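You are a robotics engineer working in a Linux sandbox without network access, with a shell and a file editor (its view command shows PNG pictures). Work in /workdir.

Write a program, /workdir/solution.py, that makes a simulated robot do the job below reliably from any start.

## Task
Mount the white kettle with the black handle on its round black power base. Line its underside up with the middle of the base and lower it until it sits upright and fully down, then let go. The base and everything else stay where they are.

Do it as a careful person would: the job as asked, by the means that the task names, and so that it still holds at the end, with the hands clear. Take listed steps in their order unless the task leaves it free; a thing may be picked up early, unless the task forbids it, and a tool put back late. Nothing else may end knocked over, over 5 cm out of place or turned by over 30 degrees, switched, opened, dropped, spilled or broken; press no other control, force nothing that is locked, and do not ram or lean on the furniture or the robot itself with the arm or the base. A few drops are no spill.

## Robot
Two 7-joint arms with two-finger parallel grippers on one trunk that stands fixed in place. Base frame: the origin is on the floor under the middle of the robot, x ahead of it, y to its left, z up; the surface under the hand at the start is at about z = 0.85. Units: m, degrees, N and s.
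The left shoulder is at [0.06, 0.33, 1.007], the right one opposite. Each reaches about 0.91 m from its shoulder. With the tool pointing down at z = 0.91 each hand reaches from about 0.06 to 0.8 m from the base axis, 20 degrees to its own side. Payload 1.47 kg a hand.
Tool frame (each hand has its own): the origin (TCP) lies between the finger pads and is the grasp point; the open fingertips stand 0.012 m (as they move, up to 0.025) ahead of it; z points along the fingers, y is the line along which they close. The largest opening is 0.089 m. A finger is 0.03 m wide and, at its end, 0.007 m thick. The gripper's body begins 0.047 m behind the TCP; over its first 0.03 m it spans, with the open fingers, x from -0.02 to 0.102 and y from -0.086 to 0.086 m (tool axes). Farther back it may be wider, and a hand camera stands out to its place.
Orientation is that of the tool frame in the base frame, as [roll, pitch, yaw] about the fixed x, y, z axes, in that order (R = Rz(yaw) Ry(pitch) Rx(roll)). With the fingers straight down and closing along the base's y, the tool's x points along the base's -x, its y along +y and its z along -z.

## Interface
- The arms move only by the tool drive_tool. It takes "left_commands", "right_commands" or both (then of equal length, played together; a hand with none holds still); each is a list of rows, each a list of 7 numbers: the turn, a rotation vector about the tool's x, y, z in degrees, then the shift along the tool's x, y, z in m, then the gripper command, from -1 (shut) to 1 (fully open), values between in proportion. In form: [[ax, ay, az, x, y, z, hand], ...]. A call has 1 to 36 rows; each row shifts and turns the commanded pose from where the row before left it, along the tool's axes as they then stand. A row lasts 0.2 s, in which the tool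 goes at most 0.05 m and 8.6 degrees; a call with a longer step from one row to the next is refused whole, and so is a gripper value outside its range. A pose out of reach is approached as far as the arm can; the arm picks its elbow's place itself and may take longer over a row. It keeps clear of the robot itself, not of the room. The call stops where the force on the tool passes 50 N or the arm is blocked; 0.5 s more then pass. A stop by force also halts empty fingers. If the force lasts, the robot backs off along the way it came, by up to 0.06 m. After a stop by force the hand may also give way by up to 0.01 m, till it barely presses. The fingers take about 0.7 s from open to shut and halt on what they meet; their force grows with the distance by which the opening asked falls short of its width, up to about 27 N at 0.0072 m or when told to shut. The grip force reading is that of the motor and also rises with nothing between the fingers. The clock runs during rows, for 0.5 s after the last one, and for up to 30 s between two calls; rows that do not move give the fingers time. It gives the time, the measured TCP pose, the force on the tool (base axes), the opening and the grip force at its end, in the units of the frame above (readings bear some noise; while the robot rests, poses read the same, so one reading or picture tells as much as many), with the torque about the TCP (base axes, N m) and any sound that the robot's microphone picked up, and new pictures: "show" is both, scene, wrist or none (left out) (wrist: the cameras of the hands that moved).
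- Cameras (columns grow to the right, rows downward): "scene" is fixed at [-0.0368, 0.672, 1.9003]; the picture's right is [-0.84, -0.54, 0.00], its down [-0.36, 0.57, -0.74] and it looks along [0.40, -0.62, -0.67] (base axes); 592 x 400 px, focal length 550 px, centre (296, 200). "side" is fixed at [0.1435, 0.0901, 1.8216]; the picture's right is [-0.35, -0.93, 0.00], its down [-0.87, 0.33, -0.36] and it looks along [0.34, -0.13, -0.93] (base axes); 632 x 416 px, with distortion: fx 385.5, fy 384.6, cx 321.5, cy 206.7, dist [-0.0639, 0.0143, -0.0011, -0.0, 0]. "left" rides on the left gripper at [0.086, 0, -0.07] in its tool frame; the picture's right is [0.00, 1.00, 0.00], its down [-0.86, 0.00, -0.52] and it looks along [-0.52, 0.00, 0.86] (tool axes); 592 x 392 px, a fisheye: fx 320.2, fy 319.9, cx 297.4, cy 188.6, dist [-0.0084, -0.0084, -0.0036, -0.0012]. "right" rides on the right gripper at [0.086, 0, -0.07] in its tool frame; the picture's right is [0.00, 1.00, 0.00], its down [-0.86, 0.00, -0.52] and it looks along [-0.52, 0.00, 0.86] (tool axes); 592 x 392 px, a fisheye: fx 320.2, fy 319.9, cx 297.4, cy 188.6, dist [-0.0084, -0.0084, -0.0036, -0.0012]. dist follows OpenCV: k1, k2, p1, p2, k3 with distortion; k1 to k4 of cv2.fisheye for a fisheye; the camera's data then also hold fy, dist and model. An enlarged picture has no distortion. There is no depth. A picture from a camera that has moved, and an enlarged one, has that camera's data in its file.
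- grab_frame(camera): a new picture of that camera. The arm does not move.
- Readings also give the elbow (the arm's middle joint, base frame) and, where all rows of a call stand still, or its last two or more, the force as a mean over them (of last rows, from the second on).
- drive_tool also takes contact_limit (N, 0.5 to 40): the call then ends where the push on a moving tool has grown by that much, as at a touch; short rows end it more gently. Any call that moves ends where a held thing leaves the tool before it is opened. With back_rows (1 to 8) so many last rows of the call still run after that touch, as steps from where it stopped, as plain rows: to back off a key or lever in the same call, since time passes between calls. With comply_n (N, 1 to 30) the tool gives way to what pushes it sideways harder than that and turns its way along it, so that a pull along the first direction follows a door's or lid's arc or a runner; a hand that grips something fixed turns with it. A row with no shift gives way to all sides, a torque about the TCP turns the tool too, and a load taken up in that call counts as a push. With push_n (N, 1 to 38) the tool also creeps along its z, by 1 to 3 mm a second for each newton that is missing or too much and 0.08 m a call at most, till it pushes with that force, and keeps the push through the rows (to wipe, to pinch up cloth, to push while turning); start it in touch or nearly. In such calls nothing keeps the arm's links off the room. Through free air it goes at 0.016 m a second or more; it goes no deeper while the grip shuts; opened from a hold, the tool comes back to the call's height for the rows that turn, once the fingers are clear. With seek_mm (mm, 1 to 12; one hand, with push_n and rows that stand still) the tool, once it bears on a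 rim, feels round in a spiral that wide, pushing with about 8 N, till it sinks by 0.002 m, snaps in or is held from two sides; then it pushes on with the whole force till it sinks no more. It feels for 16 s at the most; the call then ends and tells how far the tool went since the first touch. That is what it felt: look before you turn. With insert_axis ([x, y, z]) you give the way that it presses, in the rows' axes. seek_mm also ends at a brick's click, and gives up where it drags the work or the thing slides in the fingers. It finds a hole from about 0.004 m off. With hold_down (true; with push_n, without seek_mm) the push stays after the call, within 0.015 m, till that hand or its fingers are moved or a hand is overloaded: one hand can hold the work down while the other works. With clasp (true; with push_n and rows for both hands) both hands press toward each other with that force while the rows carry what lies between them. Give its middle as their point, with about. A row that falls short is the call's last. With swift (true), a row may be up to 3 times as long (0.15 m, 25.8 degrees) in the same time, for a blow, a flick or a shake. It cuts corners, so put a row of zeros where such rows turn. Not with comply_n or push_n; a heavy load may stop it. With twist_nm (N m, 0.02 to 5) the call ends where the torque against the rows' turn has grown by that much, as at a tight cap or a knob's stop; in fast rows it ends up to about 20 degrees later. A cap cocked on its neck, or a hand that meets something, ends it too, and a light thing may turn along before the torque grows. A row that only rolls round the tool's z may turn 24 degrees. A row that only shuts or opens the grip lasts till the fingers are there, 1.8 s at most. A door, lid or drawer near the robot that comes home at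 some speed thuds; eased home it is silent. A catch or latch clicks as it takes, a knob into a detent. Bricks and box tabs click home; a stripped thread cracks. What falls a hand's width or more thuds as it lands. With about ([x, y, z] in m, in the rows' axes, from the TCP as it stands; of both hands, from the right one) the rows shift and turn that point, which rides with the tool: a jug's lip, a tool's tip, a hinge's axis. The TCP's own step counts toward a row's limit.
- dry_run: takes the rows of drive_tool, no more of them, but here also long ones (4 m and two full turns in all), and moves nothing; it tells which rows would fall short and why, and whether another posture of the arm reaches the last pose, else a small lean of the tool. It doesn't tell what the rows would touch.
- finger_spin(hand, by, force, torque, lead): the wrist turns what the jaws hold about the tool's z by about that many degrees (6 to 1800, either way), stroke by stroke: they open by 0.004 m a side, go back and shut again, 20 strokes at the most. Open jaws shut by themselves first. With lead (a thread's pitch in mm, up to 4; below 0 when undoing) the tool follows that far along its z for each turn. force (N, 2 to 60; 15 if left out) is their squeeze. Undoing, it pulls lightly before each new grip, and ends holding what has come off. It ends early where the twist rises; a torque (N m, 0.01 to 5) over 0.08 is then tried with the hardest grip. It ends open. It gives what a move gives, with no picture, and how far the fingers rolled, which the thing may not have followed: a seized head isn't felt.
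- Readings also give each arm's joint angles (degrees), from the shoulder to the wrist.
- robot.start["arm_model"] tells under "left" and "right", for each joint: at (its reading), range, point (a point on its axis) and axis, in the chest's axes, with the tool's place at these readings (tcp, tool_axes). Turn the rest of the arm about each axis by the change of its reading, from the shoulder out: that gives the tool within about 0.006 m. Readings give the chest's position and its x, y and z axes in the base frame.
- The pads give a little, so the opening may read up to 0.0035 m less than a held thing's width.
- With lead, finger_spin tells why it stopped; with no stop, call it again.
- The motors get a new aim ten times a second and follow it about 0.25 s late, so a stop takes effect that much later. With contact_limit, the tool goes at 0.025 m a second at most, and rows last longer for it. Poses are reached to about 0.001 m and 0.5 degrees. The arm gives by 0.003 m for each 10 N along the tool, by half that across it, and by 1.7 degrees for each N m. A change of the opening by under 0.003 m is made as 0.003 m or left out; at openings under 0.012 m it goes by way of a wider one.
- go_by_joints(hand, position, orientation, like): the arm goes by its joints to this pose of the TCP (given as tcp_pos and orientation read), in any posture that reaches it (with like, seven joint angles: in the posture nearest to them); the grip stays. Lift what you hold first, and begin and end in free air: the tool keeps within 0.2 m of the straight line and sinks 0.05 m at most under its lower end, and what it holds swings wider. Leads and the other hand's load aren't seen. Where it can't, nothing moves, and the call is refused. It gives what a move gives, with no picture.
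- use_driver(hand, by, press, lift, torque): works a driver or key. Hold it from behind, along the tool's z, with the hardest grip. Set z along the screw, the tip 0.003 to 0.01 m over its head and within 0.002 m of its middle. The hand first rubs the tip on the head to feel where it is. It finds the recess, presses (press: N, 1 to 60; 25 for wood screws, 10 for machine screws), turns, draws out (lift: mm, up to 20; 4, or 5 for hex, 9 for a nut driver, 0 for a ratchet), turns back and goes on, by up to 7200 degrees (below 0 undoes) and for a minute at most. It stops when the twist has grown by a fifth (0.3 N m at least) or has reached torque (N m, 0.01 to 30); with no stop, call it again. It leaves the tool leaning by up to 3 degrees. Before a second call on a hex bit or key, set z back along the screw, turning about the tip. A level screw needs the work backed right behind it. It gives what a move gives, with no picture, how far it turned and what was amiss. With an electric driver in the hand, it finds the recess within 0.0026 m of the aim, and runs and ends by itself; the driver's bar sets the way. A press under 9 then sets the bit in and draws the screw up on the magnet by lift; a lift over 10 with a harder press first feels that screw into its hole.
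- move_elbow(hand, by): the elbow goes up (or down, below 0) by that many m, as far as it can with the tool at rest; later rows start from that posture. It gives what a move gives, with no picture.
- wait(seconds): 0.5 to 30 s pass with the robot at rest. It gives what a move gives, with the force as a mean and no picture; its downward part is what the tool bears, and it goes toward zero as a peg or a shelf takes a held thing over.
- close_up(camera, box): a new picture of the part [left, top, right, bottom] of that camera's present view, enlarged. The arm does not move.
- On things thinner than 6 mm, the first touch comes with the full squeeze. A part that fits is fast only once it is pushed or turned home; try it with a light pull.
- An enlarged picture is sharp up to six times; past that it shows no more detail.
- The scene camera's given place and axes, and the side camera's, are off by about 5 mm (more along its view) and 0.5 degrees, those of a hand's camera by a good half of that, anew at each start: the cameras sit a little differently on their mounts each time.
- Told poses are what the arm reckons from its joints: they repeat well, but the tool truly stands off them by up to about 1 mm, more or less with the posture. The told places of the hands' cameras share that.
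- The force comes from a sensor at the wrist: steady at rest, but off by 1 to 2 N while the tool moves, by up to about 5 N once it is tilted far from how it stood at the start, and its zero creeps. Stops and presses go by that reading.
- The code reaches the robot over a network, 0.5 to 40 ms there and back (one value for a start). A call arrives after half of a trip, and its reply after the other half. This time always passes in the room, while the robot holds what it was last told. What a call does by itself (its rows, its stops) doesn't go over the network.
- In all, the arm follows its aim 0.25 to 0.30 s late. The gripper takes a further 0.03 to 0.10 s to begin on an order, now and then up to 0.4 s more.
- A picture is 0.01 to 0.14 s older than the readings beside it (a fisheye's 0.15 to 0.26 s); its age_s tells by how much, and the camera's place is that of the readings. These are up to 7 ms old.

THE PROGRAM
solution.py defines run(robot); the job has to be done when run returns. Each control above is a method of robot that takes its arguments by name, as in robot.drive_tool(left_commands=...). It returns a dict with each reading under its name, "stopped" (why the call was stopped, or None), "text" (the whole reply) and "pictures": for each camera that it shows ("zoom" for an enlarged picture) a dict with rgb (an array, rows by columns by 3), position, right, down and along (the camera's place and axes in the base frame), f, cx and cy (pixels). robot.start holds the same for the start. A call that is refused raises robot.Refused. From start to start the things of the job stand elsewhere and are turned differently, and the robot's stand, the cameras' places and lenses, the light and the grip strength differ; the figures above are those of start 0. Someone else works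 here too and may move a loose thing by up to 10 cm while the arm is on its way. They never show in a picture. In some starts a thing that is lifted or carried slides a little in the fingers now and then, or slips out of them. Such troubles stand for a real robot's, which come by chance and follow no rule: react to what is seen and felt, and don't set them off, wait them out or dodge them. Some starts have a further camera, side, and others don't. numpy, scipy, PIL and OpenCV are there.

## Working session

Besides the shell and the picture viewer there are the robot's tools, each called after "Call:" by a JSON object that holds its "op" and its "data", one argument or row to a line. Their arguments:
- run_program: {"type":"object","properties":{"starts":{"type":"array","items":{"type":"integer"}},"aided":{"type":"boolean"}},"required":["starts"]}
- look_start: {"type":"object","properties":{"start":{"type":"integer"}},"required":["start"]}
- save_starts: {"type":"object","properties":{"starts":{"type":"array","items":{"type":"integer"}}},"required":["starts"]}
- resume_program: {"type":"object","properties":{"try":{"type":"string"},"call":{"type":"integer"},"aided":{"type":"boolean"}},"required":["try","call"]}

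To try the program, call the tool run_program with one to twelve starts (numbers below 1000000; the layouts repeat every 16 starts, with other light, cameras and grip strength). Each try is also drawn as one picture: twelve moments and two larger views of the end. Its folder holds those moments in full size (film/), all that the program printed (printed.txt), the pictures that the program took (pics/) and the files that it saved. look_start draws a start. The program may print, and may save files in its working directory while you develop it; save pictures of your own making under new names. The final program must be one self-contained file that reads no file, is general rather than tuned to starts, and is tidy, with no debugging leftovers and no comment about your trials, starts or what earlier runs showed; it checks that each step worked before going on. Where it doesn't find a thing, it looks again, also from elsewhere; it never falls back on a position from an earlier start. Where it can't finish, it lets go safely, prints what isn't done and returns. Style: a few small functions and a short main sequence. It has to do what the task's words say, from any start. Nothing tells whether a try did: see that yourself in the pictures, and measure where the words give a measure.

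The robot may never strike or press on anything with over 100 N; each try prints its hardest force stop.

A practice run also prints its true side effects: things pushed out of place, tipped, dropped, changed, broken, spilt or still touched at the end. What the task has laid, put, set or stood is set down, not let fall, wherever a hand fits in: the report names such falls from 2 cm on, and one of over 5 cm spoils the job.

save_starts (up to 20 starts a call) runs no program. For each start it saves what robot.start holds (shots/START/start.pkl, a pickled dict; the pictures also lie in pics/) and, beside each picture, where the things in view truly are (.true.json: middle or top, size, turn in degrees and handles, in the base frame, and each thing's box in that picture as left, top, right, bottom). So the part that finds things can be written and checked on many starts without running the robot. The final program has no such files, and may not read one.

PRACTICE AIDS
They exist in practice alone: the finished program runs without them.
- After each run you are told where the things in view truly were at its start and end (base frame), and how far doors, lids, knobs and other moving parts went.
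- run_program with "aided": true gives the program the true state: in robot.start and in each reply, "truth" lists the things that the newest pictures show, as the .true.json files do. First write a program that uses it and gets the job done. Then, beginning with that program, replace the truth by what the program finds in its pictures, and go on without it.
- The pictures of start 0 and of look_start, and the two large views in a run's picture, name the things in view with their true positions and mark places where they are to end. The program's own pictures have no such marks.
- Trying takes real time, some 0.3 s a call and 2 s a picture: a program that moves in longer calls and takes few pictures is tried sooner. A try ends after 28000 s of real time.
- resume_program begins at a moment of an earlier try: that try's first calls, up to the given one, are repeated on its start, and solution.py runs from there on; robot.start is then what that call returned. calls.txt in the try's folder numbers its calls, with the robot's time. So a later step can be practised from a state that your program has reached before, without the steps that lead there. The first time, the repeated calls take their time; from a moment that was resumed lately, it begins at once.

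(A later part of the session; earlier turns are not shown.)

Call:
{"op": "run_program", "data": {
  "starts": [16,22],
  "aided": true
}}

```text
start 16: the program ran to its end; ended at 118 s after 84 calls; force stops 0; side effects: none; picture: runs/016_start16/film.png
truly, at the start (base frame, m): kettle middle [0.343, -0.019, 0.948], turned 58.0 degrees; kettle base top [0.808, 0.049, 0.867], turned -166.0 degrees; kettle lid middle [0.327, -0.043, 1.049], turned to -0.0 degrees (shut 0.0, open 82.0); kettle switch middle [0.437, -0.05, 0.872], turned to -0.0 degrees (shut 0.0, open 14.0); measuring jug middle [0.548, -0.215, 0.922], turned -90.0 degrees; rice bowl middle [0.565, 0.265, 0.884], turned -90.0 degrees; saucer middle [0.615, 0.117, 0.86], turned -90.0 degrees; electric pot heat dial middle [0.643, -0.38, 0.902], turned to 210.0 degrees (shut 210.0, open 0.0)
truly, at the end (base frame, m): kettle middle [0.79, 0.078, 0.964], turned 119.0 degrees; kettle base top [0.808, 0.049, 0.867], turned -166.0 degrees
truly, parts that move: kettle lid turns from 0 (shut) to 82 (open) degrees: -0 at the start, -0 to -0 on the way, -0 at the end; kettle switch turns from 0 (shut) to 14 (open) degrees: -0 at the start, -0 to -0 on the way, 0 at the end; electric pot heat dial turns from 210 (shut) to 0 (open) degrees: 210 at the start, 210 to 210 on the way, 210 at the end; kitchen scale tare button slides from 0 (shut) to 2 (open) mm: -0 at the start, -0 to -0 on the way, -0 at the end
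survey e[ 3 -3  0] 0.4 0 [3, 4] [[55, -20], [57, 26], [78, -38]] K-B [-482  -95    0] tilt 0.0 yaw 58
approach right side -1.0 dip 30 cost 0.41 e[ 2 -1  0] 0.3 0 71
   st 50 e[-1 -1 -1] 0.3 -0 K-B [-481  -94    0] tilt 0.0 yaw 58 F [-2 -2  0] 23 est 489
   ha 50 e[ 1 -1  2] 0.8 0 K-B [-481  -94   42] tilt 0.5 yaw 58 F [ 0  0 -8] 23 est 488
   ha 48 e[-1 -3 -1] 0.1 -0 K-B [-387  -69   39] tilt 1.2 yaw 62 F [ 0 -1 -8] 23 est 392
   ha 46 e[-1 -3 -1] 0.2 -1 K-B [-290  -50   42] tilt 0.4 yaw 73 F [ 0  0 -8] 23 est 294
   ha 55 e[ 1 -3  3] 1.3 1 K-B [-194  -29   42] tilt 0.1 yaw 86 F [ 0  0 -8] 23 est 194
   ha 57 e[ 2 -5 -2] 0.4 -0 K-B [-100  -14   37] tilt 1.3 yaw 100 F [ 0  0 -8] 23 est 99
   ha 78 e[ 2 -5 -1] 0.2 -0 K-B [-5  2 42] tilt 0.4 yaw 119 F [ 0 -1 -8] 23 est 3
   re 83 e[ 1 -4  1] 0.3 0 K-B [-2  1 16] tilt 0.4 yaw 118 F [ 0 -1 -6] 23 est 1
inspect None 0.3 [123, 122] [2, 6] K-B [-3  2 16] tilt 0.0 yaw 119
The kettle sits on its base.
time 117.5

start 22: the program ran to its end; ended at 117 s after 83 calls; force stops 0; side effects: none; picture: runs/016_start22/film.png
truly, at the start (base frame, m): kettle middle [0.317, 0.101, 0.948], turned 83.0 degrees; kettle base top [0.692, -0.036, 0.867], turned -19.0 degrees; kettle lid middle [0.313, 0.073, 1.049], turned to -0.0 degrees (shut 0.0, open 82.0); kettle switch middle [0.416, 0.113, 0.872], turned to -0.0 degrees (shut 0.0, open 14.0); measuring jug middle [0.498, -0.165, 0.922], turned -90.0 degrees; saucer middle [0.565, 0.167, 0.86], turned -90.0 degrees; rice bowl middle [0.515, 0.315, 0.884], turned -90.0 degrees; electric pot heat dial middle [0.593, -0.33, 0.902], turned to 210.0 degrees (shut 210.0, open 0.0); kitchen scale tare button middle [0.675, 0.221, 0.869], slid to -0.0 (shut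 0.0, open 0.002); electric pot lid middle [0.723, -0.33, 1.065], turned -90.0 degrees; kettle base middle [0.692, -0.036, 0.861], turned -19.0 degrees; electric pot middle [0.723, -0.33, 0.945], turned -90.0 degrees
truly, at the end (base frame, m): kettle middle [0.667, -0.01, 0.964], turned 132.0 degrees; kettle base top [0.692, -0.036, 0.867], turned -19.0 degrees; electric pot lid middle [0.723, -0.33, 1.065], turned -90.0 degrees
truly, parts that move: kettle lid turns from 0 (shut) to 82 (open) degrees: -0 at the start, -0 to -0 on the way, -0 at the end; kettle switch turns from 0 (shut) to 14 (open) degrees: -0 at the start, -0 to -0 on the way, 0 at the end; electric pot heat dial turns from 210 (shut) to 0 (open) degrees: 210 at the start, 210 to 210 on the way, 210 at the end; kitchen scale tare button slides from 0 (shut) to 2 (open) mm: -0 at the start, -0 to -0 on the way, -0 at the end
survey e[-3 -2  0] 0.3 -0 [8, 3] [[50, -15], [51, 31], [72, -33]] K-B [-379  106    0] tilt 0.0 yaw 83
approach right side -1.0 dip 40 cost 0.27 e[0 0 0] 0.5 -0 58
   st 72 e[-4 -1 -5] 0.3 -0 K-B [-379  107    0] tilt 0.0 yaw 83 F [0 0 0] 23 est 389
   ha 72 e[-4 -1 -4] 0.4 -1 K-B [-378  107   41] tilt 0.2 yaw 83 F [ 0  0 -9] 23 est 389
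   ha 71 e[-3 -2 -4] 0.2 -0 K-B [-298  121   42] tilt 0.4 yaw 101 F [ 0  0 -9] 23 est 314
   ha 68 e[-3 -4 -5] 0.3 -0 K-B [-216  118   42] tilt 0.3 yaw 111 F [ 0  0 -9] 23 est 239
   ha 71 e[-2 -5 -5] 0.4 -0 K-B [-144   99   41] tilt 0.1 yaw 118 F [ 0  0 -9] 23 est 168
   ha 79 e[-2 -5 -5] 0.5 -0 K-B [-73  62  42] tilt 0.5 yaw 125 F [ 0  0 -8] 23 est 88
   ha 84 e[-2 -4 -4] 0.3 -0 K-B [-8  8 37] tilt 0.6 yaw 132 F [ 0  0 -9] 23 est 4
   re 78 e[-4 -2  1] 0.7 -0 K-B [-4  4 16] tilt 0.6 yaw 132 F [ 0  1 -5] 23 est 3
inspect None 0.3 [118, 111] [3, 6] K-B [-4  3 16] tilt 0.0 yaw 132
The kettle sits on its base.
time 116.5
```

```bash
cd /workdir && cat mk.sh && cat dev/p_head.py dev/p_see.py
```

```text
#!/bin/bash
cd /workdir; cat dev/p_head.py dev/p_see.py dev/p_arm.py dev/p_rig.py dev/p_job.py > final.py
if [ "$1" = dbg ]; then cat final.py dev/tr.py dev/dbg.py > solution.py; else cp final.py solution.py; fi
python3 -c "import ast;ast.parse(open('solution.py').read())"; wc -l final.py
"""Mount the kettle on its power base.

One hand takes the upright of the handle from the side, with a finger through the
loop, so that the kettle stays level. The other hand's camera watches it. Kettle,
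base and their tall neighbours are found by fitting their outlines to the pictures.
Poses are 4 x 4 matrices in the robot's base frame; lengths are in metres.
"""
import itertools

import cv2
import numpy as np
from scipy.spatial.transform import Rotation

OUTWARD = {"left": 1, "right": -1}
OTHER = {"left": "right", "right": "left"}
UP = np.array([0.0, 0.0, 1.0])
COUNTER_Z = 0.85
SEAT_HEIGHT = 0.016         # floor of the base's dish, over the counter
CARRY_HEIGHT = 0.042        # the kettle's foot on its way, over the counter
HAND_EYE = np.array([0.086, 0.0, -0.07])
EYE_SLANT = np.radians(31)  # between a hand camera's view and the fingers
BAR_POINT = np.array([0.125, 0.0, 0.105])  # where the handle is held, in the kettle's frame
BAR_LEAN = np.radians(2.5)
HOVER = 0.16                # over the grip: clear of the kettle's top
AJAR, SHUT, WIDE = 0.05, -1.0, 1.0


class Trouble(Exception):
    """A step did not work."""


# ---------------------------------------------------------------- geometry

def unit(v):
    return v / np.linalg.norm(v, axis=-1, keepdims=True)


def frame(position=(0, 0, 0), turn=(0, 0, 0)):
    """Pose, or stack of poses, from positions and rotation vectors."""
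    position, turn = np.broadcast_arrays(np.asarray(position, float), np.asarray(turn, float))
    pose = np.tile(np.eye(4), position.shape[:-1] + (1, 1))
    pose[..., :3, :3] = Rotation.from_rotvec(turn.copy()).as_matrix()
    pose[..., :3, 3] = position
    return pose


def turn_of(matrix):
    return Rotation.from_matrix(matrix[..., :3, :3]).as_rotvec()


def yaw_of(pose):
    return np.arctan2(pose[1, 0], pose[0, 0])


def tilt_of(pose):
    return np.degrees(np.arccos(min(1.0, pose[2, 2])))


def gap(a, b):
    """Level distance between two poses."""
    return np.hypot(*(a[:2, 3] - b[:2, 3]))


def moved(pose, points):
    return points @ pose[:3, :3].T + pose[:3, 3]


def handle_grip(side, dip):
    """The tool's pose in the kettle's frame, coming at the handle from side +1 or -1 and from above."""
    bar = np.array([-np.sin(BAR_LEAN), 0.0, np.cos(BAR_LEAN)])
    across = np.array([0.0, side, 0.0])
    z = np.cos(dip) * across - np.sin(dip) * bar
    x = np.sin(dip) * across + np.cos(dip) * bar
    grip = frame(BAR_POINT)
    grip[:3, :3] = np.column_stack([x, np.cross(z, x), z])
    return backed_off(grip, 0.005)


def backed_off(tool, back, up=0.0):
    return frame(up * UP) @ tool @ frame([0, 0, -back])


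def viewing_pose(eye, target):
    """Tool pose that puts its camera at eye, with target in the picture just clear of the fingers."""
    ray = np.subtract(target, eye)
    pitch = np.arctan2(np.hypot(*ray[:2]), -ray[2]) - EYE_SLANT + np.radians(10)
    tool = frame(eye, np.arctan2(ray[1], ray[0]) * UP) @ frame(turn=[0, np.pi - pitch, 0])
    return tool @ frame(-HAND_EYE)


# ---------------------------------------------------------------- pictures

class View:
    """A picture, the camera that took it and the balls (x, y, z, radius) that may stand in its way."""

    def __init__(self, picture, screens):
        self.picture, self.screens = picture, screens
        self.eye = np.array(picture["position"])
        self.axes = np.array([picture[name] for name in ("right", "down", "along")])
        grey = cv2.GaussianBlur(picture["rgb"].mean(2, dtype=np.float32), (0, 0), 0.7)
        self.light = np.sqrt(grey / np.percentile(grey, 95))
        self.faint = 3 * np.median(np.abs(np.diff(self.light[::2, ::2]))) + 0.02

    def pixels(self, points):
        picture, seen = self.picture, (points - self.eye) @ self.axes.T
        flat = seen[..., :2] / np.maximum(seen[..., 2:], 1e-3)
        if picture.get("model") == "fisheye":
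            slope = np.linalg.norm(flat, axis=-1, keepdims=True) + 1e-9
            angle = np.arctan(slope)
            flat *= angle * np.polyval([*picture["dist"][::-1], 1], angle ** 2) / slope
        return flat * (picture["f"], picture.get("fy", picture["f"])) + (picture["cx"], picture["cy"])

    def sample(self, points):
        """Brightness at a two-dimensional array of points; NaN outside the picture."""
        return cv2.remap(self.light, self.pixels(points).astype(np.float32), None, cv2.INTER_LINEAR, borderValue=np.nan)


def circle(radius, height, count=60):
    angle = np.linspace(0, 2 * np.pi, count, endpoint=False)
    return on_axis(radius, angle, height)


def on_axis(radius, angle, height):
    return np.stack(np.broadcast_arrays(radius * np.cos(angle), radius * np.sin(angle), height), -1)


def polyline(corners, count):
    corners = np.array(corners)
    run = np.append(0, np.linalg.norm(np.diff(corners, axis=0), axis=1).cumsum())
    return np.column_stack([np.interp(np.linspace(0, run[-1], count), run, column) for column in corners.T])


def edge(line, eye, thickness=0.0):
    """Points of a line that has its dark side on the left, each with the way across to that side."""
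    across = unit(np.cross(np.gradient(line, axis=0), line - eye))
    return np.hstack([line - thickness * across, across])


def balls_of(centres, radii):
    return np.column_stack([centres, np.broadcast_to(radii, len(centres))])


def screened(points, eye, balls):
    """Which points lie behind one of the balls."""
    ray, to_ball = unit(eye - points)[:, None], balls[:, :3] - points[:, None]
    along = (to_ball * ray).sum(2, keepdims=True).clip(0)
    return (np.linalg.norm(to_ball - along * ray, axis=2) < balls[:, 3]).any(1)


# ---------------------------------------------------------------- outlines

FOOT_RADIUS, BODY_TOP, BODY_TAPER, HANDLE_RADIUS = 0.075, 0.197, 0.112, 0.0106
HANDLE = polyline([[0.065, 0, 0.18], [0.1, 0, 0.1825], [0.112, 0, 0.1755], [0.121, 0, 0.161], [0.124, 0, 0.118],
                   [0.126, 0, 0.068], [0.1175, 0, 0.0535], [0.1, 0, 0.045], [0.081, 0, 0.041]], 36)
GAUGE = moved(frame(turn=np.radians(-102) * UP), polyline(
    [[0.0767, 0.012, 0.037], [0.065, 0.012, 0.146], [0.065, -0.012, 0.146], [0.0767, -0.012, 0.037]], 28))
SPOUT = polyline([[-0.048, 0.027, 0.199], [-0.066, 0.014, 0.199], [-0.0745, 0.004, 0.199],
                  [-0.0745, -0.004, 0.199], [-0.066, -0.014, 0.199], [-0.048, -0.027, 0.199]], 24)


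def body_radius(height):
    return 0.082 - BODY_TAPER * height


def kettle_edges(eye):
    """The kettle's flanks, foot, lid, gauge and handle, as far as they show from an eye in its own frame."""
    bearing, heights = np.arctan2(eye[1], eye[0]), np.linspace(0.03, 0.175, 24)
    radii = body_radius(heights)
    spread = np.arccos(np.clip(body_radius(eye[2]) / np.hypot(*eye[:2]), -1, 1))
    front = bearing + np.radians(np.linspace(-80, 80, 36))
    lines = [on_axis(radii, bearing - spread, heights), on_axis(radii, bearing + spread, heights)[::-1],
             on_axis(0.0787, front[::-1], 0.0193), on_axis(0.0584, front[np.cos(front) > -0.82], 0.1988), SPOUT]
    lines += [GAUGE] * int(unit(GAUGE[:, :2].mean(0)) @ unit(eye - GAUGE.mean(0))[:2] > 0.2)
    edges = np.vstack([edge(line, eye) for line in lines]
                      + [edge(line, eye, HANDLE_RADIUS) for line in (HANDLE, HANDLE[::-1])])
    points = edges[:, :3]
    x, y, z = (points + unit(eye - points) * np.linspace(0.004, 0.2, 30)[:, None, None]).T
    behind_body = ((np.hypot(x, y) < body_radius(z) - 0.0015) & (z < BODY_TOP)).any(1)
    return edges[~behind_body & ~screened(points, eye, balls_of(HANDLE, HANDLE_RADIUS - 0.001))]


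def kettle_balls(kettle):
    heights = np.linspace(0.03, 0.18, 6)
    return balls_of(moved(kettle, heights[:, None] * UP), body_radius(heights))


def base_edges(eye):
    """The base's rim and the groove inside it."""
    bearing = np.arctan2(eye[1], eye[0])
    groove = on_axis(0.0785, bearing + np.radians(np.linspace(80, 280, 50)), 0.019)
    return np.vstack([edge(circle(0.09, 0.0245, 90)[::-1], eye), edge(groove, eye)])


def seek_edges(view, pose, outline, reach):
    """Seek the outline's edges within reach: their points, ways across, offsets and clearness (0 to 1)."""
    edges = outline(moved(np.linalg.inv(pose), view.eye))
    points, across = moved(pose, edges[:, :3]), edges[:, 3:] @ pose[:3, :3].T
    offsets = np.arange(-reach, reach + 1e-6, 0.0004)
    line = points[:, None] + offsets[:, None] * across[:, None]
    drop = view.sample(line - 0.001 * across[:, None]) - view.sample(line + 0.001 * across[:, None])
    shown = ~np.isnan(drop).any(1) & ~screened(points, view.eye, view.screens)
    drop = drop[shown]
    peak = (drop >= np.roll(drop, 1, 1)) & (drop >= np.roll(drop, -1, 1)) & (np.abs(offsets) < reach - 0.0003)
    clear = np.where(peak, drop.clip(0) ** 2 / (drop ** 2 + view.faint ** 2), 0)
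    best = (clear * (1 - 0.5 * (offsets / reach) ** 2)).argmax(1)
    return points[shown], across[shown], offsets[best], clear[np.arange(len(best)), best]


def deviation(pose, guess):
    return np.append((pose - guess)[:3, 3], turn_of(pose @ np.linalg.inv(guess)))


def nudged(pose, step):
    return frame(pose[:3, 3] + step[:3], step[3:]) @ frame(turn=turn_of(pose))


def refine(view, pose, guess, outline, slack):
    """Pull the outline from pose onto the picture's edges, against springs toward guess."""
    for reach in (0.012, 0.009, 0.006, 0.004, 0.004, 0.004):
        points, across, offset, clear = seek_edges(view, pose, outline, reach)
        jac = np.hstack([across, np.cross(points - pose[:3, 3], across)])
        springs, step = np.diag(slack ** -2), np.zeros(6)
        for spread in reach * np.array([1, 0.7, 0.5, 0.35, 0.25]):
            weighted = jac.T * clear / (1 + ((offset - jac @ step) / spread) ** 2) ** 2 / (reach / 2) ** 2
            step = np.linalg.solve(weighted @ jac + springs, weighted @ offset - springs @ deviation(pose, guess))
        pose = nudged(pose, step)
    return pose


def support(view, pose, outline, blur=0.0015):
    """By how many points the outline is better borne out by the picture than a chance one."""
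    *_, offset, clear = seek_edges(view, pose, outline, 0.0025 + blur)
    return (clear * np.exp(-(offset / blur) ** 2) - 0.2).sum()


def fit(view, guess, outline, slack):
    """The pose near guess that suits the picture best; slack is the likely error of guess in shift and turn."""
    slack = np.array(slack)
    steps = np.vstack([np.zeros(6), np.random.default_rng(0).normal(0, slack, (15, 6))])
    poses = [refine(view, nudged(guess, step), guess, outline, slack) for step in steps]
    scores = [support(view, pose, outline) - 0.5 * np.sum((deviation(pose, guess) / slack) ** 2) for pose in poses]
    return poses[np.argmax(scores)], max(scores)


def fit_any_yaw(views, guess, slack):
    """Fit the kettle to several pictures without knowing where its handle points."""
    poses = [fit(view, guess, kettle_edges, slack)[0] for view in views]
    poses = [pose @ frame(turn=-yaw_of(pose) * UP) for pose in poses]
    turns = frame(turn=np.radians(np.arange(0, 360, 3))[:, None] * UP)
    turn = max(turns, key=lambda t: sum(support(view, pose @ t, kettle_edges, 0.003) for view, pose in zip(views, poses)))
    return [fit(view, pose @ turn, kettle_edges, slack) for view, pose in zip(views, poses)]


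CELL = 0.003
GRID = np.stack(np.meshgrid(np.arange(0.1, 1.05, CELL), np.arange(-0.6, 0.6, CELL)), -1)


def ring_scores(view, radius, height):
    """How much of a level circle of this size shows round each point of GRID."""
    light = view.sample(np.dstack([GRID, np.full(GRID.shape[:2], COUNTER_Z + height)]))
    slope = np.nan_to_num(cv2.Sobel(light, -1, 1, 0) + 1j * cv2.Sobel(light, -1, 0, 1))
    grain = slope ** 2 / (np.abs(slope) ** 2 + 0.1 ** 2)
    span = CELL * np.arange(-int(radius / CELL) - 4, int(radius / CELL) + 5)
    spoke = span + 1j * span[:, None]
    ring = np.exp(-((np.abs(spoke) - radius) / 0.004) ** 2)
    ring = np.exp(2j * np.angle(spoke)) * ring / ring.sum()
    scores = sum(cv2.filter2D(part(grain).astype(float), -1, part(ring)) for part in (np.real, np.imag))
    return cv2.dilate(scores, np.ones((3, 3)))


def find_rings(views, radius, height, count):
    """The likeliest places of such a circle, as (score, x, y)."""
    scores = cv2.GaussianBlur(np.mean([ring_scores(view, radius, height) for view in views], 0), (0, 0), 1)
    peaks = scores == cv2.dilate(scores, np.ones((15, 15)))
    found = np.column_stack([scores[peaks], GRID[peaks]])
    return found[np.argsort(-found[:, 0])[:count]]
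```

```bash
cd /workdir && cat dev/p_arm.py dev/p_rig.py
```

```text
# ---------------------------------------------------------------- arms and routes

class Arm:
    """Kinematics of one arm, for many postures at once."""

    RADII = np.array([70, 65, 70, 95, 65, 60, 50, 50, 60, 65, 55, 55, 30, 30]) / 1000

    def __init__(self, start, hand):
        model, self.outward = start["arm_model"][hand], OUTWARD[hand]
        chest = np.array(start["chest position"])
        self.zero = np.radians(model["at"])
        self.low, self.high = np.radians(model["range"]).T
        self.points = np.array(model["point"]) + chest
        self.axes = unit(np.array(model["axis"]))
        self.tool = frame(model["tcp"] + chest, turn_of(np.array(model["tool_axes"]).T))

    def forward(self, q):
        """Tool poses, and each joint's place and axis."""
        pose, points, axes = np.tile(np.eye(4), (len(q), 1, 1)), [], []
        for point, axis, angle in zip(self.points, self.axes, (q - self.zero).T):
            points.append(pose[:, :3, :3] @ point + pose[:, :3, 3])
            axes.append(pose[:, :3, :3] @ axis)
            pose = pose @ frame(point, angle[:, None] * axis) @ frame(-point)
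        return pose @ self.tool, np.stack(points, 1), np.stack(axes, 1)

    def solve(self, goal, q, rounds):
        """Postures near q for the goal poses, and how far each falls short."""
        for _ in range(rounds):
            tool, points, axes = self.forward(q)
            error = np.hstack([(goal - tool)[:, :3, 3], 0.3 * turn_of(goal @ np.linalg.inv(tool))])
            jac = np.concatenate([np.cross(axes, tool[:, None, :3, 3] - points), 0.3 * axes], 2)
            step = (jac @ np.linalg.solve(jac.swapaxes(1, 2) @ jac + 1e-4 * np.eye(6), error[..., None]))[..., 0]
            step /= np.maximum(1, np.abs(step).max(1, keepdims=True) / 0.4)
            q = np.clip(q + step, self.low, self.high)
        return q, np.linalg.norm(error, axis=1)

    def postures(self, goal, now):
        """A spread of postures that reach the goal."""
        seeds = np.random.default_rng(0).uniform(self.low, self.high, (200, 7))
        q, short = self.solve(goal, np.vstack([now, seeds]), 40)
        return q[short < 1e-3]

    def balls(self, q):
        """Centres of balls of RADII that cover the arm, from the shoulder to the fingers."""
        tool, points, axes = self.forward(q)
        shoulder, elbow, wrist = points[:, 0], points[:, 3], points[:, 4]
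        _, a2, _, a4, a5, a6, _ = self.outward * axes.swapaxes(0, 1)
        links = [shoulder, shoulder - 0.085 * a2, (shoulder + elbow) / 2 - 0.03 * a2, elbow - 0.04 * a4,
                 wrist + 0.26 * a5, wrist + 0.17 * a5, wrist + 0.09 * a5 + 0.07 * a6, wrist + 0.07 * a6, wrist]
        hand = [[0, 0, -0.24], [0, 0, -0.15], [0, 0, -0.07], HAND_EYE, [0, 0, 0]]
        return np.stack(links + [tool[:, :3, :3] @ p + tool[:, :3, 3] for p in hand], 1)


# Balls round the kettle's body, the fingers at its handle, the handle's foot and the switch.
LOAD_CENTRES = np.array([[0, 0, 0.06], [0, 0, 0.14], [0.125, 0, 0.1], [0.12, 0, 0.05], [0.055, -0.1, 0.02]])
LOAD_RADII = np.array([0.08, 0.075, 0.045, 0.02, 0.018])


def crowding(room):
    """Cost of the room left (in m, any number of values per posture) falling under 5 cm."""
    return (np.clip(0.05 - room, 0, None) ** 2).reshape(len(room), -1).max(1) / 0.05 ** 2


def room_between(centres, radii, other_centres, other_radii):
    return np.linalg.norm(centres[:, :, None] - other_centres[:, None], axis=-1) - radii[:, None] - other_radii


def room_to_posts(centres, radii, posts):
    """Room between balls and upright cylinders (x, y, radius, top)."""
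    posts = np.array(posts)
    aside = np.linalg.norm(centres[:, :, None, :2] - posts[:, :2], axis=-1) - posts[:, 2]
    above = centres[:, :, None, 2] - posts[:, 3]
    inside = np.maximum(aside, above).clip(max=0)
    return np.hypot(aside.clip(0), above.clip(0)) + inside - radii[:, None]


def posture_cost(rig, hand, q, posts):
    """How near postures come to joint stops, the robot itself, the furniture and the posts."""
    arm, radii = rig.arms[hand], Arm.RADII
    balls = arm.balls(q)
    others = rig.balls(OTHER[hand])
    camera_mast, own_foot = (-0.085, 0, 0.04, 2.0), (*arm.points[0, :2], 0.07, 1.04)
    under_cupboard = np.maximum(0.64 - balls[..., 0], 1.45 - balls[..., 2]) - radii
    rooms = [0.12 * np.minimum(q - arm.low, arm.high - q),
             0.2 * (q[:, 3] - np.radians(28)),
             balls[:, 3, 2] - 1.10,
             balls[:, 4:12, 2] - radii[4:12] - 0.90,
             under_cupboard,
             0.68 - np.abs(balls[..., 1]) - radii,
             room_to_posts(balls, radii, posts + [camera_mast]),
             room_to_posts(balls[:, 6:], radii[6:], [own_foot]),
             room_between(balls[:, 6:], radii[6:], balls[:, :3], radii[:3]),
             room_between(balls, radii, others[None], radii)]
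    return sum(crowding(room) for room in rooms)


def swing_cost(rig, hand, q, posts):
    """Cost of going by the joints from the present posture to each of q."""
    now = rig.joints(hand)
    costs = [posture_cost(rig, hand, now + t * (q - now), posts) for t in np.linspace(0.1, 1, 10)]
    return np.max(costs, 0) + 0.02 * np.abs(q - now).sum(1)


def plan_carry(rig, hand, q, kettle, base, grip, posts):
    """Best of many curved carries that begin in one of the postures q: (cost, index in q, kettle poses)."""
    arm, count, rng = rig.arms[hand], 500, np.random.default_rng(0)
    picks = np.arange(count) % len(q)
    start, end = (np.append(pose[:2, 3], COUNTER_Z + CARRY_HEIGHT) for pose in (kettle, base))
    bend, slant, timing = rng.uniform(-1, 1, (3, count))
    via = (start + end) / 2 + 0.7 * bend[:, None] * np.cross(UP, end - start)
    reach = np.arctan2(*(end - arm.points[0])[1::-1])
    heading = np.arctan2(*(kettle @ grip)[1::-1, 2])
    turn = (reach - heading + np.pi) % (2 * np.pi) - np.pi + np.radians(40) * slant
    q, worst, route = q[picks], np.zeros(count), []
    for t in np.linspace(0, 1, 21):
        place = (1 - t) ** 2 * start + 2 * t * (1 - t) * via + t ** 2 * end
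        route.append(frame(place, (yaw_of(kettle) + turn * t ** (1.6 ** timing))[:, None] * UP))
        before = q
        q, short = arm.solve(route[-1] @ grip, q, 4)
        load = LOAD_CENTRES @ route[-1][:, :3, :3].swapaxes(1, 2) + place[:, None]
        to_load = room_between(arm.balls(q)[:, :10], Arm.RADII[:10], load[:, :2], 0.08)
        cost = (posture_cost(rig, hand, q, posts) + crowding(to_load) + 10 * (short > 0.002)
                + 2 * crowding(room_to_posts(load, LOAD_RADII, posts) - 0.01)
                + 10 * crowding(end[0] + 0.13 - load[..., 0] - LOAD_RADII)  # the wall may be right behind the base
                + crowding(0.05 + 0.2 * (0.3 - np.abs(q - before))))
        worst = np.maximum(worst, cost)
    worst += 0.1 * np.abs(turn) + 0.1 * bend ** 2
    best = worst.argmin()
    return worst[best], picks[best], [poses[best] for poses in route]


def plan_pick(rig, hand, grip, kettle, base, posts):
    """Cost of doing the job with this hand from this side of the handle, and the posture to begin in."""
    arm = rig.arms[hand]
    first = q = arm.postures(backed_off(kettle @ grip, 0.07, HOVER), rig.joints(hand))
    if not len(q):
        return np.inf, None
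    cost = swing_cost(rig, hand, q, posts + [kettle_post(kettle)])
    for back, up in ((0.07, HOVER / 2), (0.07, 0), (0, 0)):
        q, short = arm.solve(backed_off(kettle @ grip, back, up), q, 5)
        cost = np.maximum(cost, posture_cost(rig, hand, q, posts) + 10 * (short > 0.002))
    good = np.argsort(cost)[:25]
    good = good[cost[good] < cost.min() + 0.5]
    carry_cost, index, _ = plan_carry(rig, hand, q[good], kettle, base, grip, posts)
    return carry_cost + cost[good[index]], first[good[index]]


def kettle_post(kettle):
    return (*kettle[:2, 3], 0.09, kettle[2, 3] + 0.22)



# ---------------------------------------------------------------- the robot

class Rig:
    """The robot with its latest readings."""

    def __init__(self, robot):
        self.robot, self.state = robot, robot.start
        self.arms = {hand: Arm(robot.start, hand) for hand in OTHER}
        self.jaws = dict.fromkeys(OTHER, WIDE)

    def tool(self, hand):
        turn = Rotation.from_euler("xyz", self.state[hand + "_orientation"], degrees=True)
        return frame(self.state[hand + "_tcp_pos"], turn.as_rotvec())

    def joints(self, hand):
        return np.radians(self.state[hand + "_joint angles"])

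    def balls(self, hand):
        return self.arms[hand].balls(self.joints(hand)[None])[0]

    def rest(self):
        self.state = self.robot.wait(seconds=0.5)

    def drive(self, hand, rows, **limits):
        """Play rows of six numbers; tells why they stopped short, if they did."""
        for i in range(0, len(rows), 36):
            commands = [[*map(float, row), self.jaws[hand]] for row in rows[i:i + 36]]
            self.state = self.robot.drive_tool(**{hand + "_commands": commands}, **limits)
            if self.state["stopped"]:
                return self.state["stopped"]
        return None

    def follow(self, hand, goals, step=0.03, **limits):
        """Go straight from goal pose to goal pose; tells why it stopped short, if it did."""
        rows = []
        for here, goal in zip([self.tool(hand)] + goals, goals):
            change = np.linalg.inv(here) @ goal
            turn, shift = turn_of(change), change[:3, 3]
            count = int(max(np.linalg.norm(shift) / step, np.linalg.norm(turn) / 0.1)) + 1
            rows += [np.append(np.degrees(turn), shift @ frame(turn=turn * i / count)[:3, :3]) / count
                     for i in range(count)]
        stop = self.drive(hand, rows, **limits)
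        if not stop and np.linalg.norm((self.tool(hand) - goals[-1])[:3, 3]) > 0.02:
            return "out of reach"
        return stop

    def set_jaws(self, hand, opening):
        self.jaws[hand] = opening
        self.drive(hand, np.zeros((6, 6)))

    def swing(self, hand, posture):
        """Go by the joints to a posture; tells whether the arm got there."""
        goal = self.arms[hand].forward(posture[None])[0][0]
        angles = Rotation.from_matrix(goal[:3, :3]).as_euler("xyz", degrees=True)
        try:
            self.state = self.robot.go_by_joints(hand=hand, position=goal[:3, 3].tolist(),
                                                 orientation=angles.tolist(), like=np.degrees(posture).tolist())
        except self.robot.Refused:
            return False
        return not self.state["stopped"]

    def look(self, hand):
        self.rest()
        half = self.state[hand + "_gripper_width"] / 2 + 0.008
        fingers = moved(self.tool(hand), np.array([[0, y, z] for y in (-half, half) for z in (-0.045, -0.025, -0.005)]))
        screens = np.vstack([balls_of(fingers, 0.016), balls_of(self.balls(OTHER[hand]), 0.85 * Arm.RADII)])
        return View(self.robot.grab_frame(camera=hand)["pictures"][hand], screens)

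    def look_at(self, hand, target):
        """Turn the hand about its camera toward a point, and look."""
        self.follow(hand, [viewing_pose(moved(self.tool(hand), HAND_EYE), target)])
        return self.look(hand)

    def zoom(self, hand, view, target, radius):
        """Enlarge what lies round a point in the hand's present view."""
        middle, half = view.pixels(target), view.picture["f"] * radius / np.linalg.norm(target - view.eye)
        box = np.clip([middle - half, middle + half], 0, view.light.shape[::-1]).astype(int)
        if (box[1] - box[0]).min() < half:
            return view
        return View(self.robot.close_up(camera=hand, box=box.ravel().tolist())["pictures"]["zoom"], view.screens)
```

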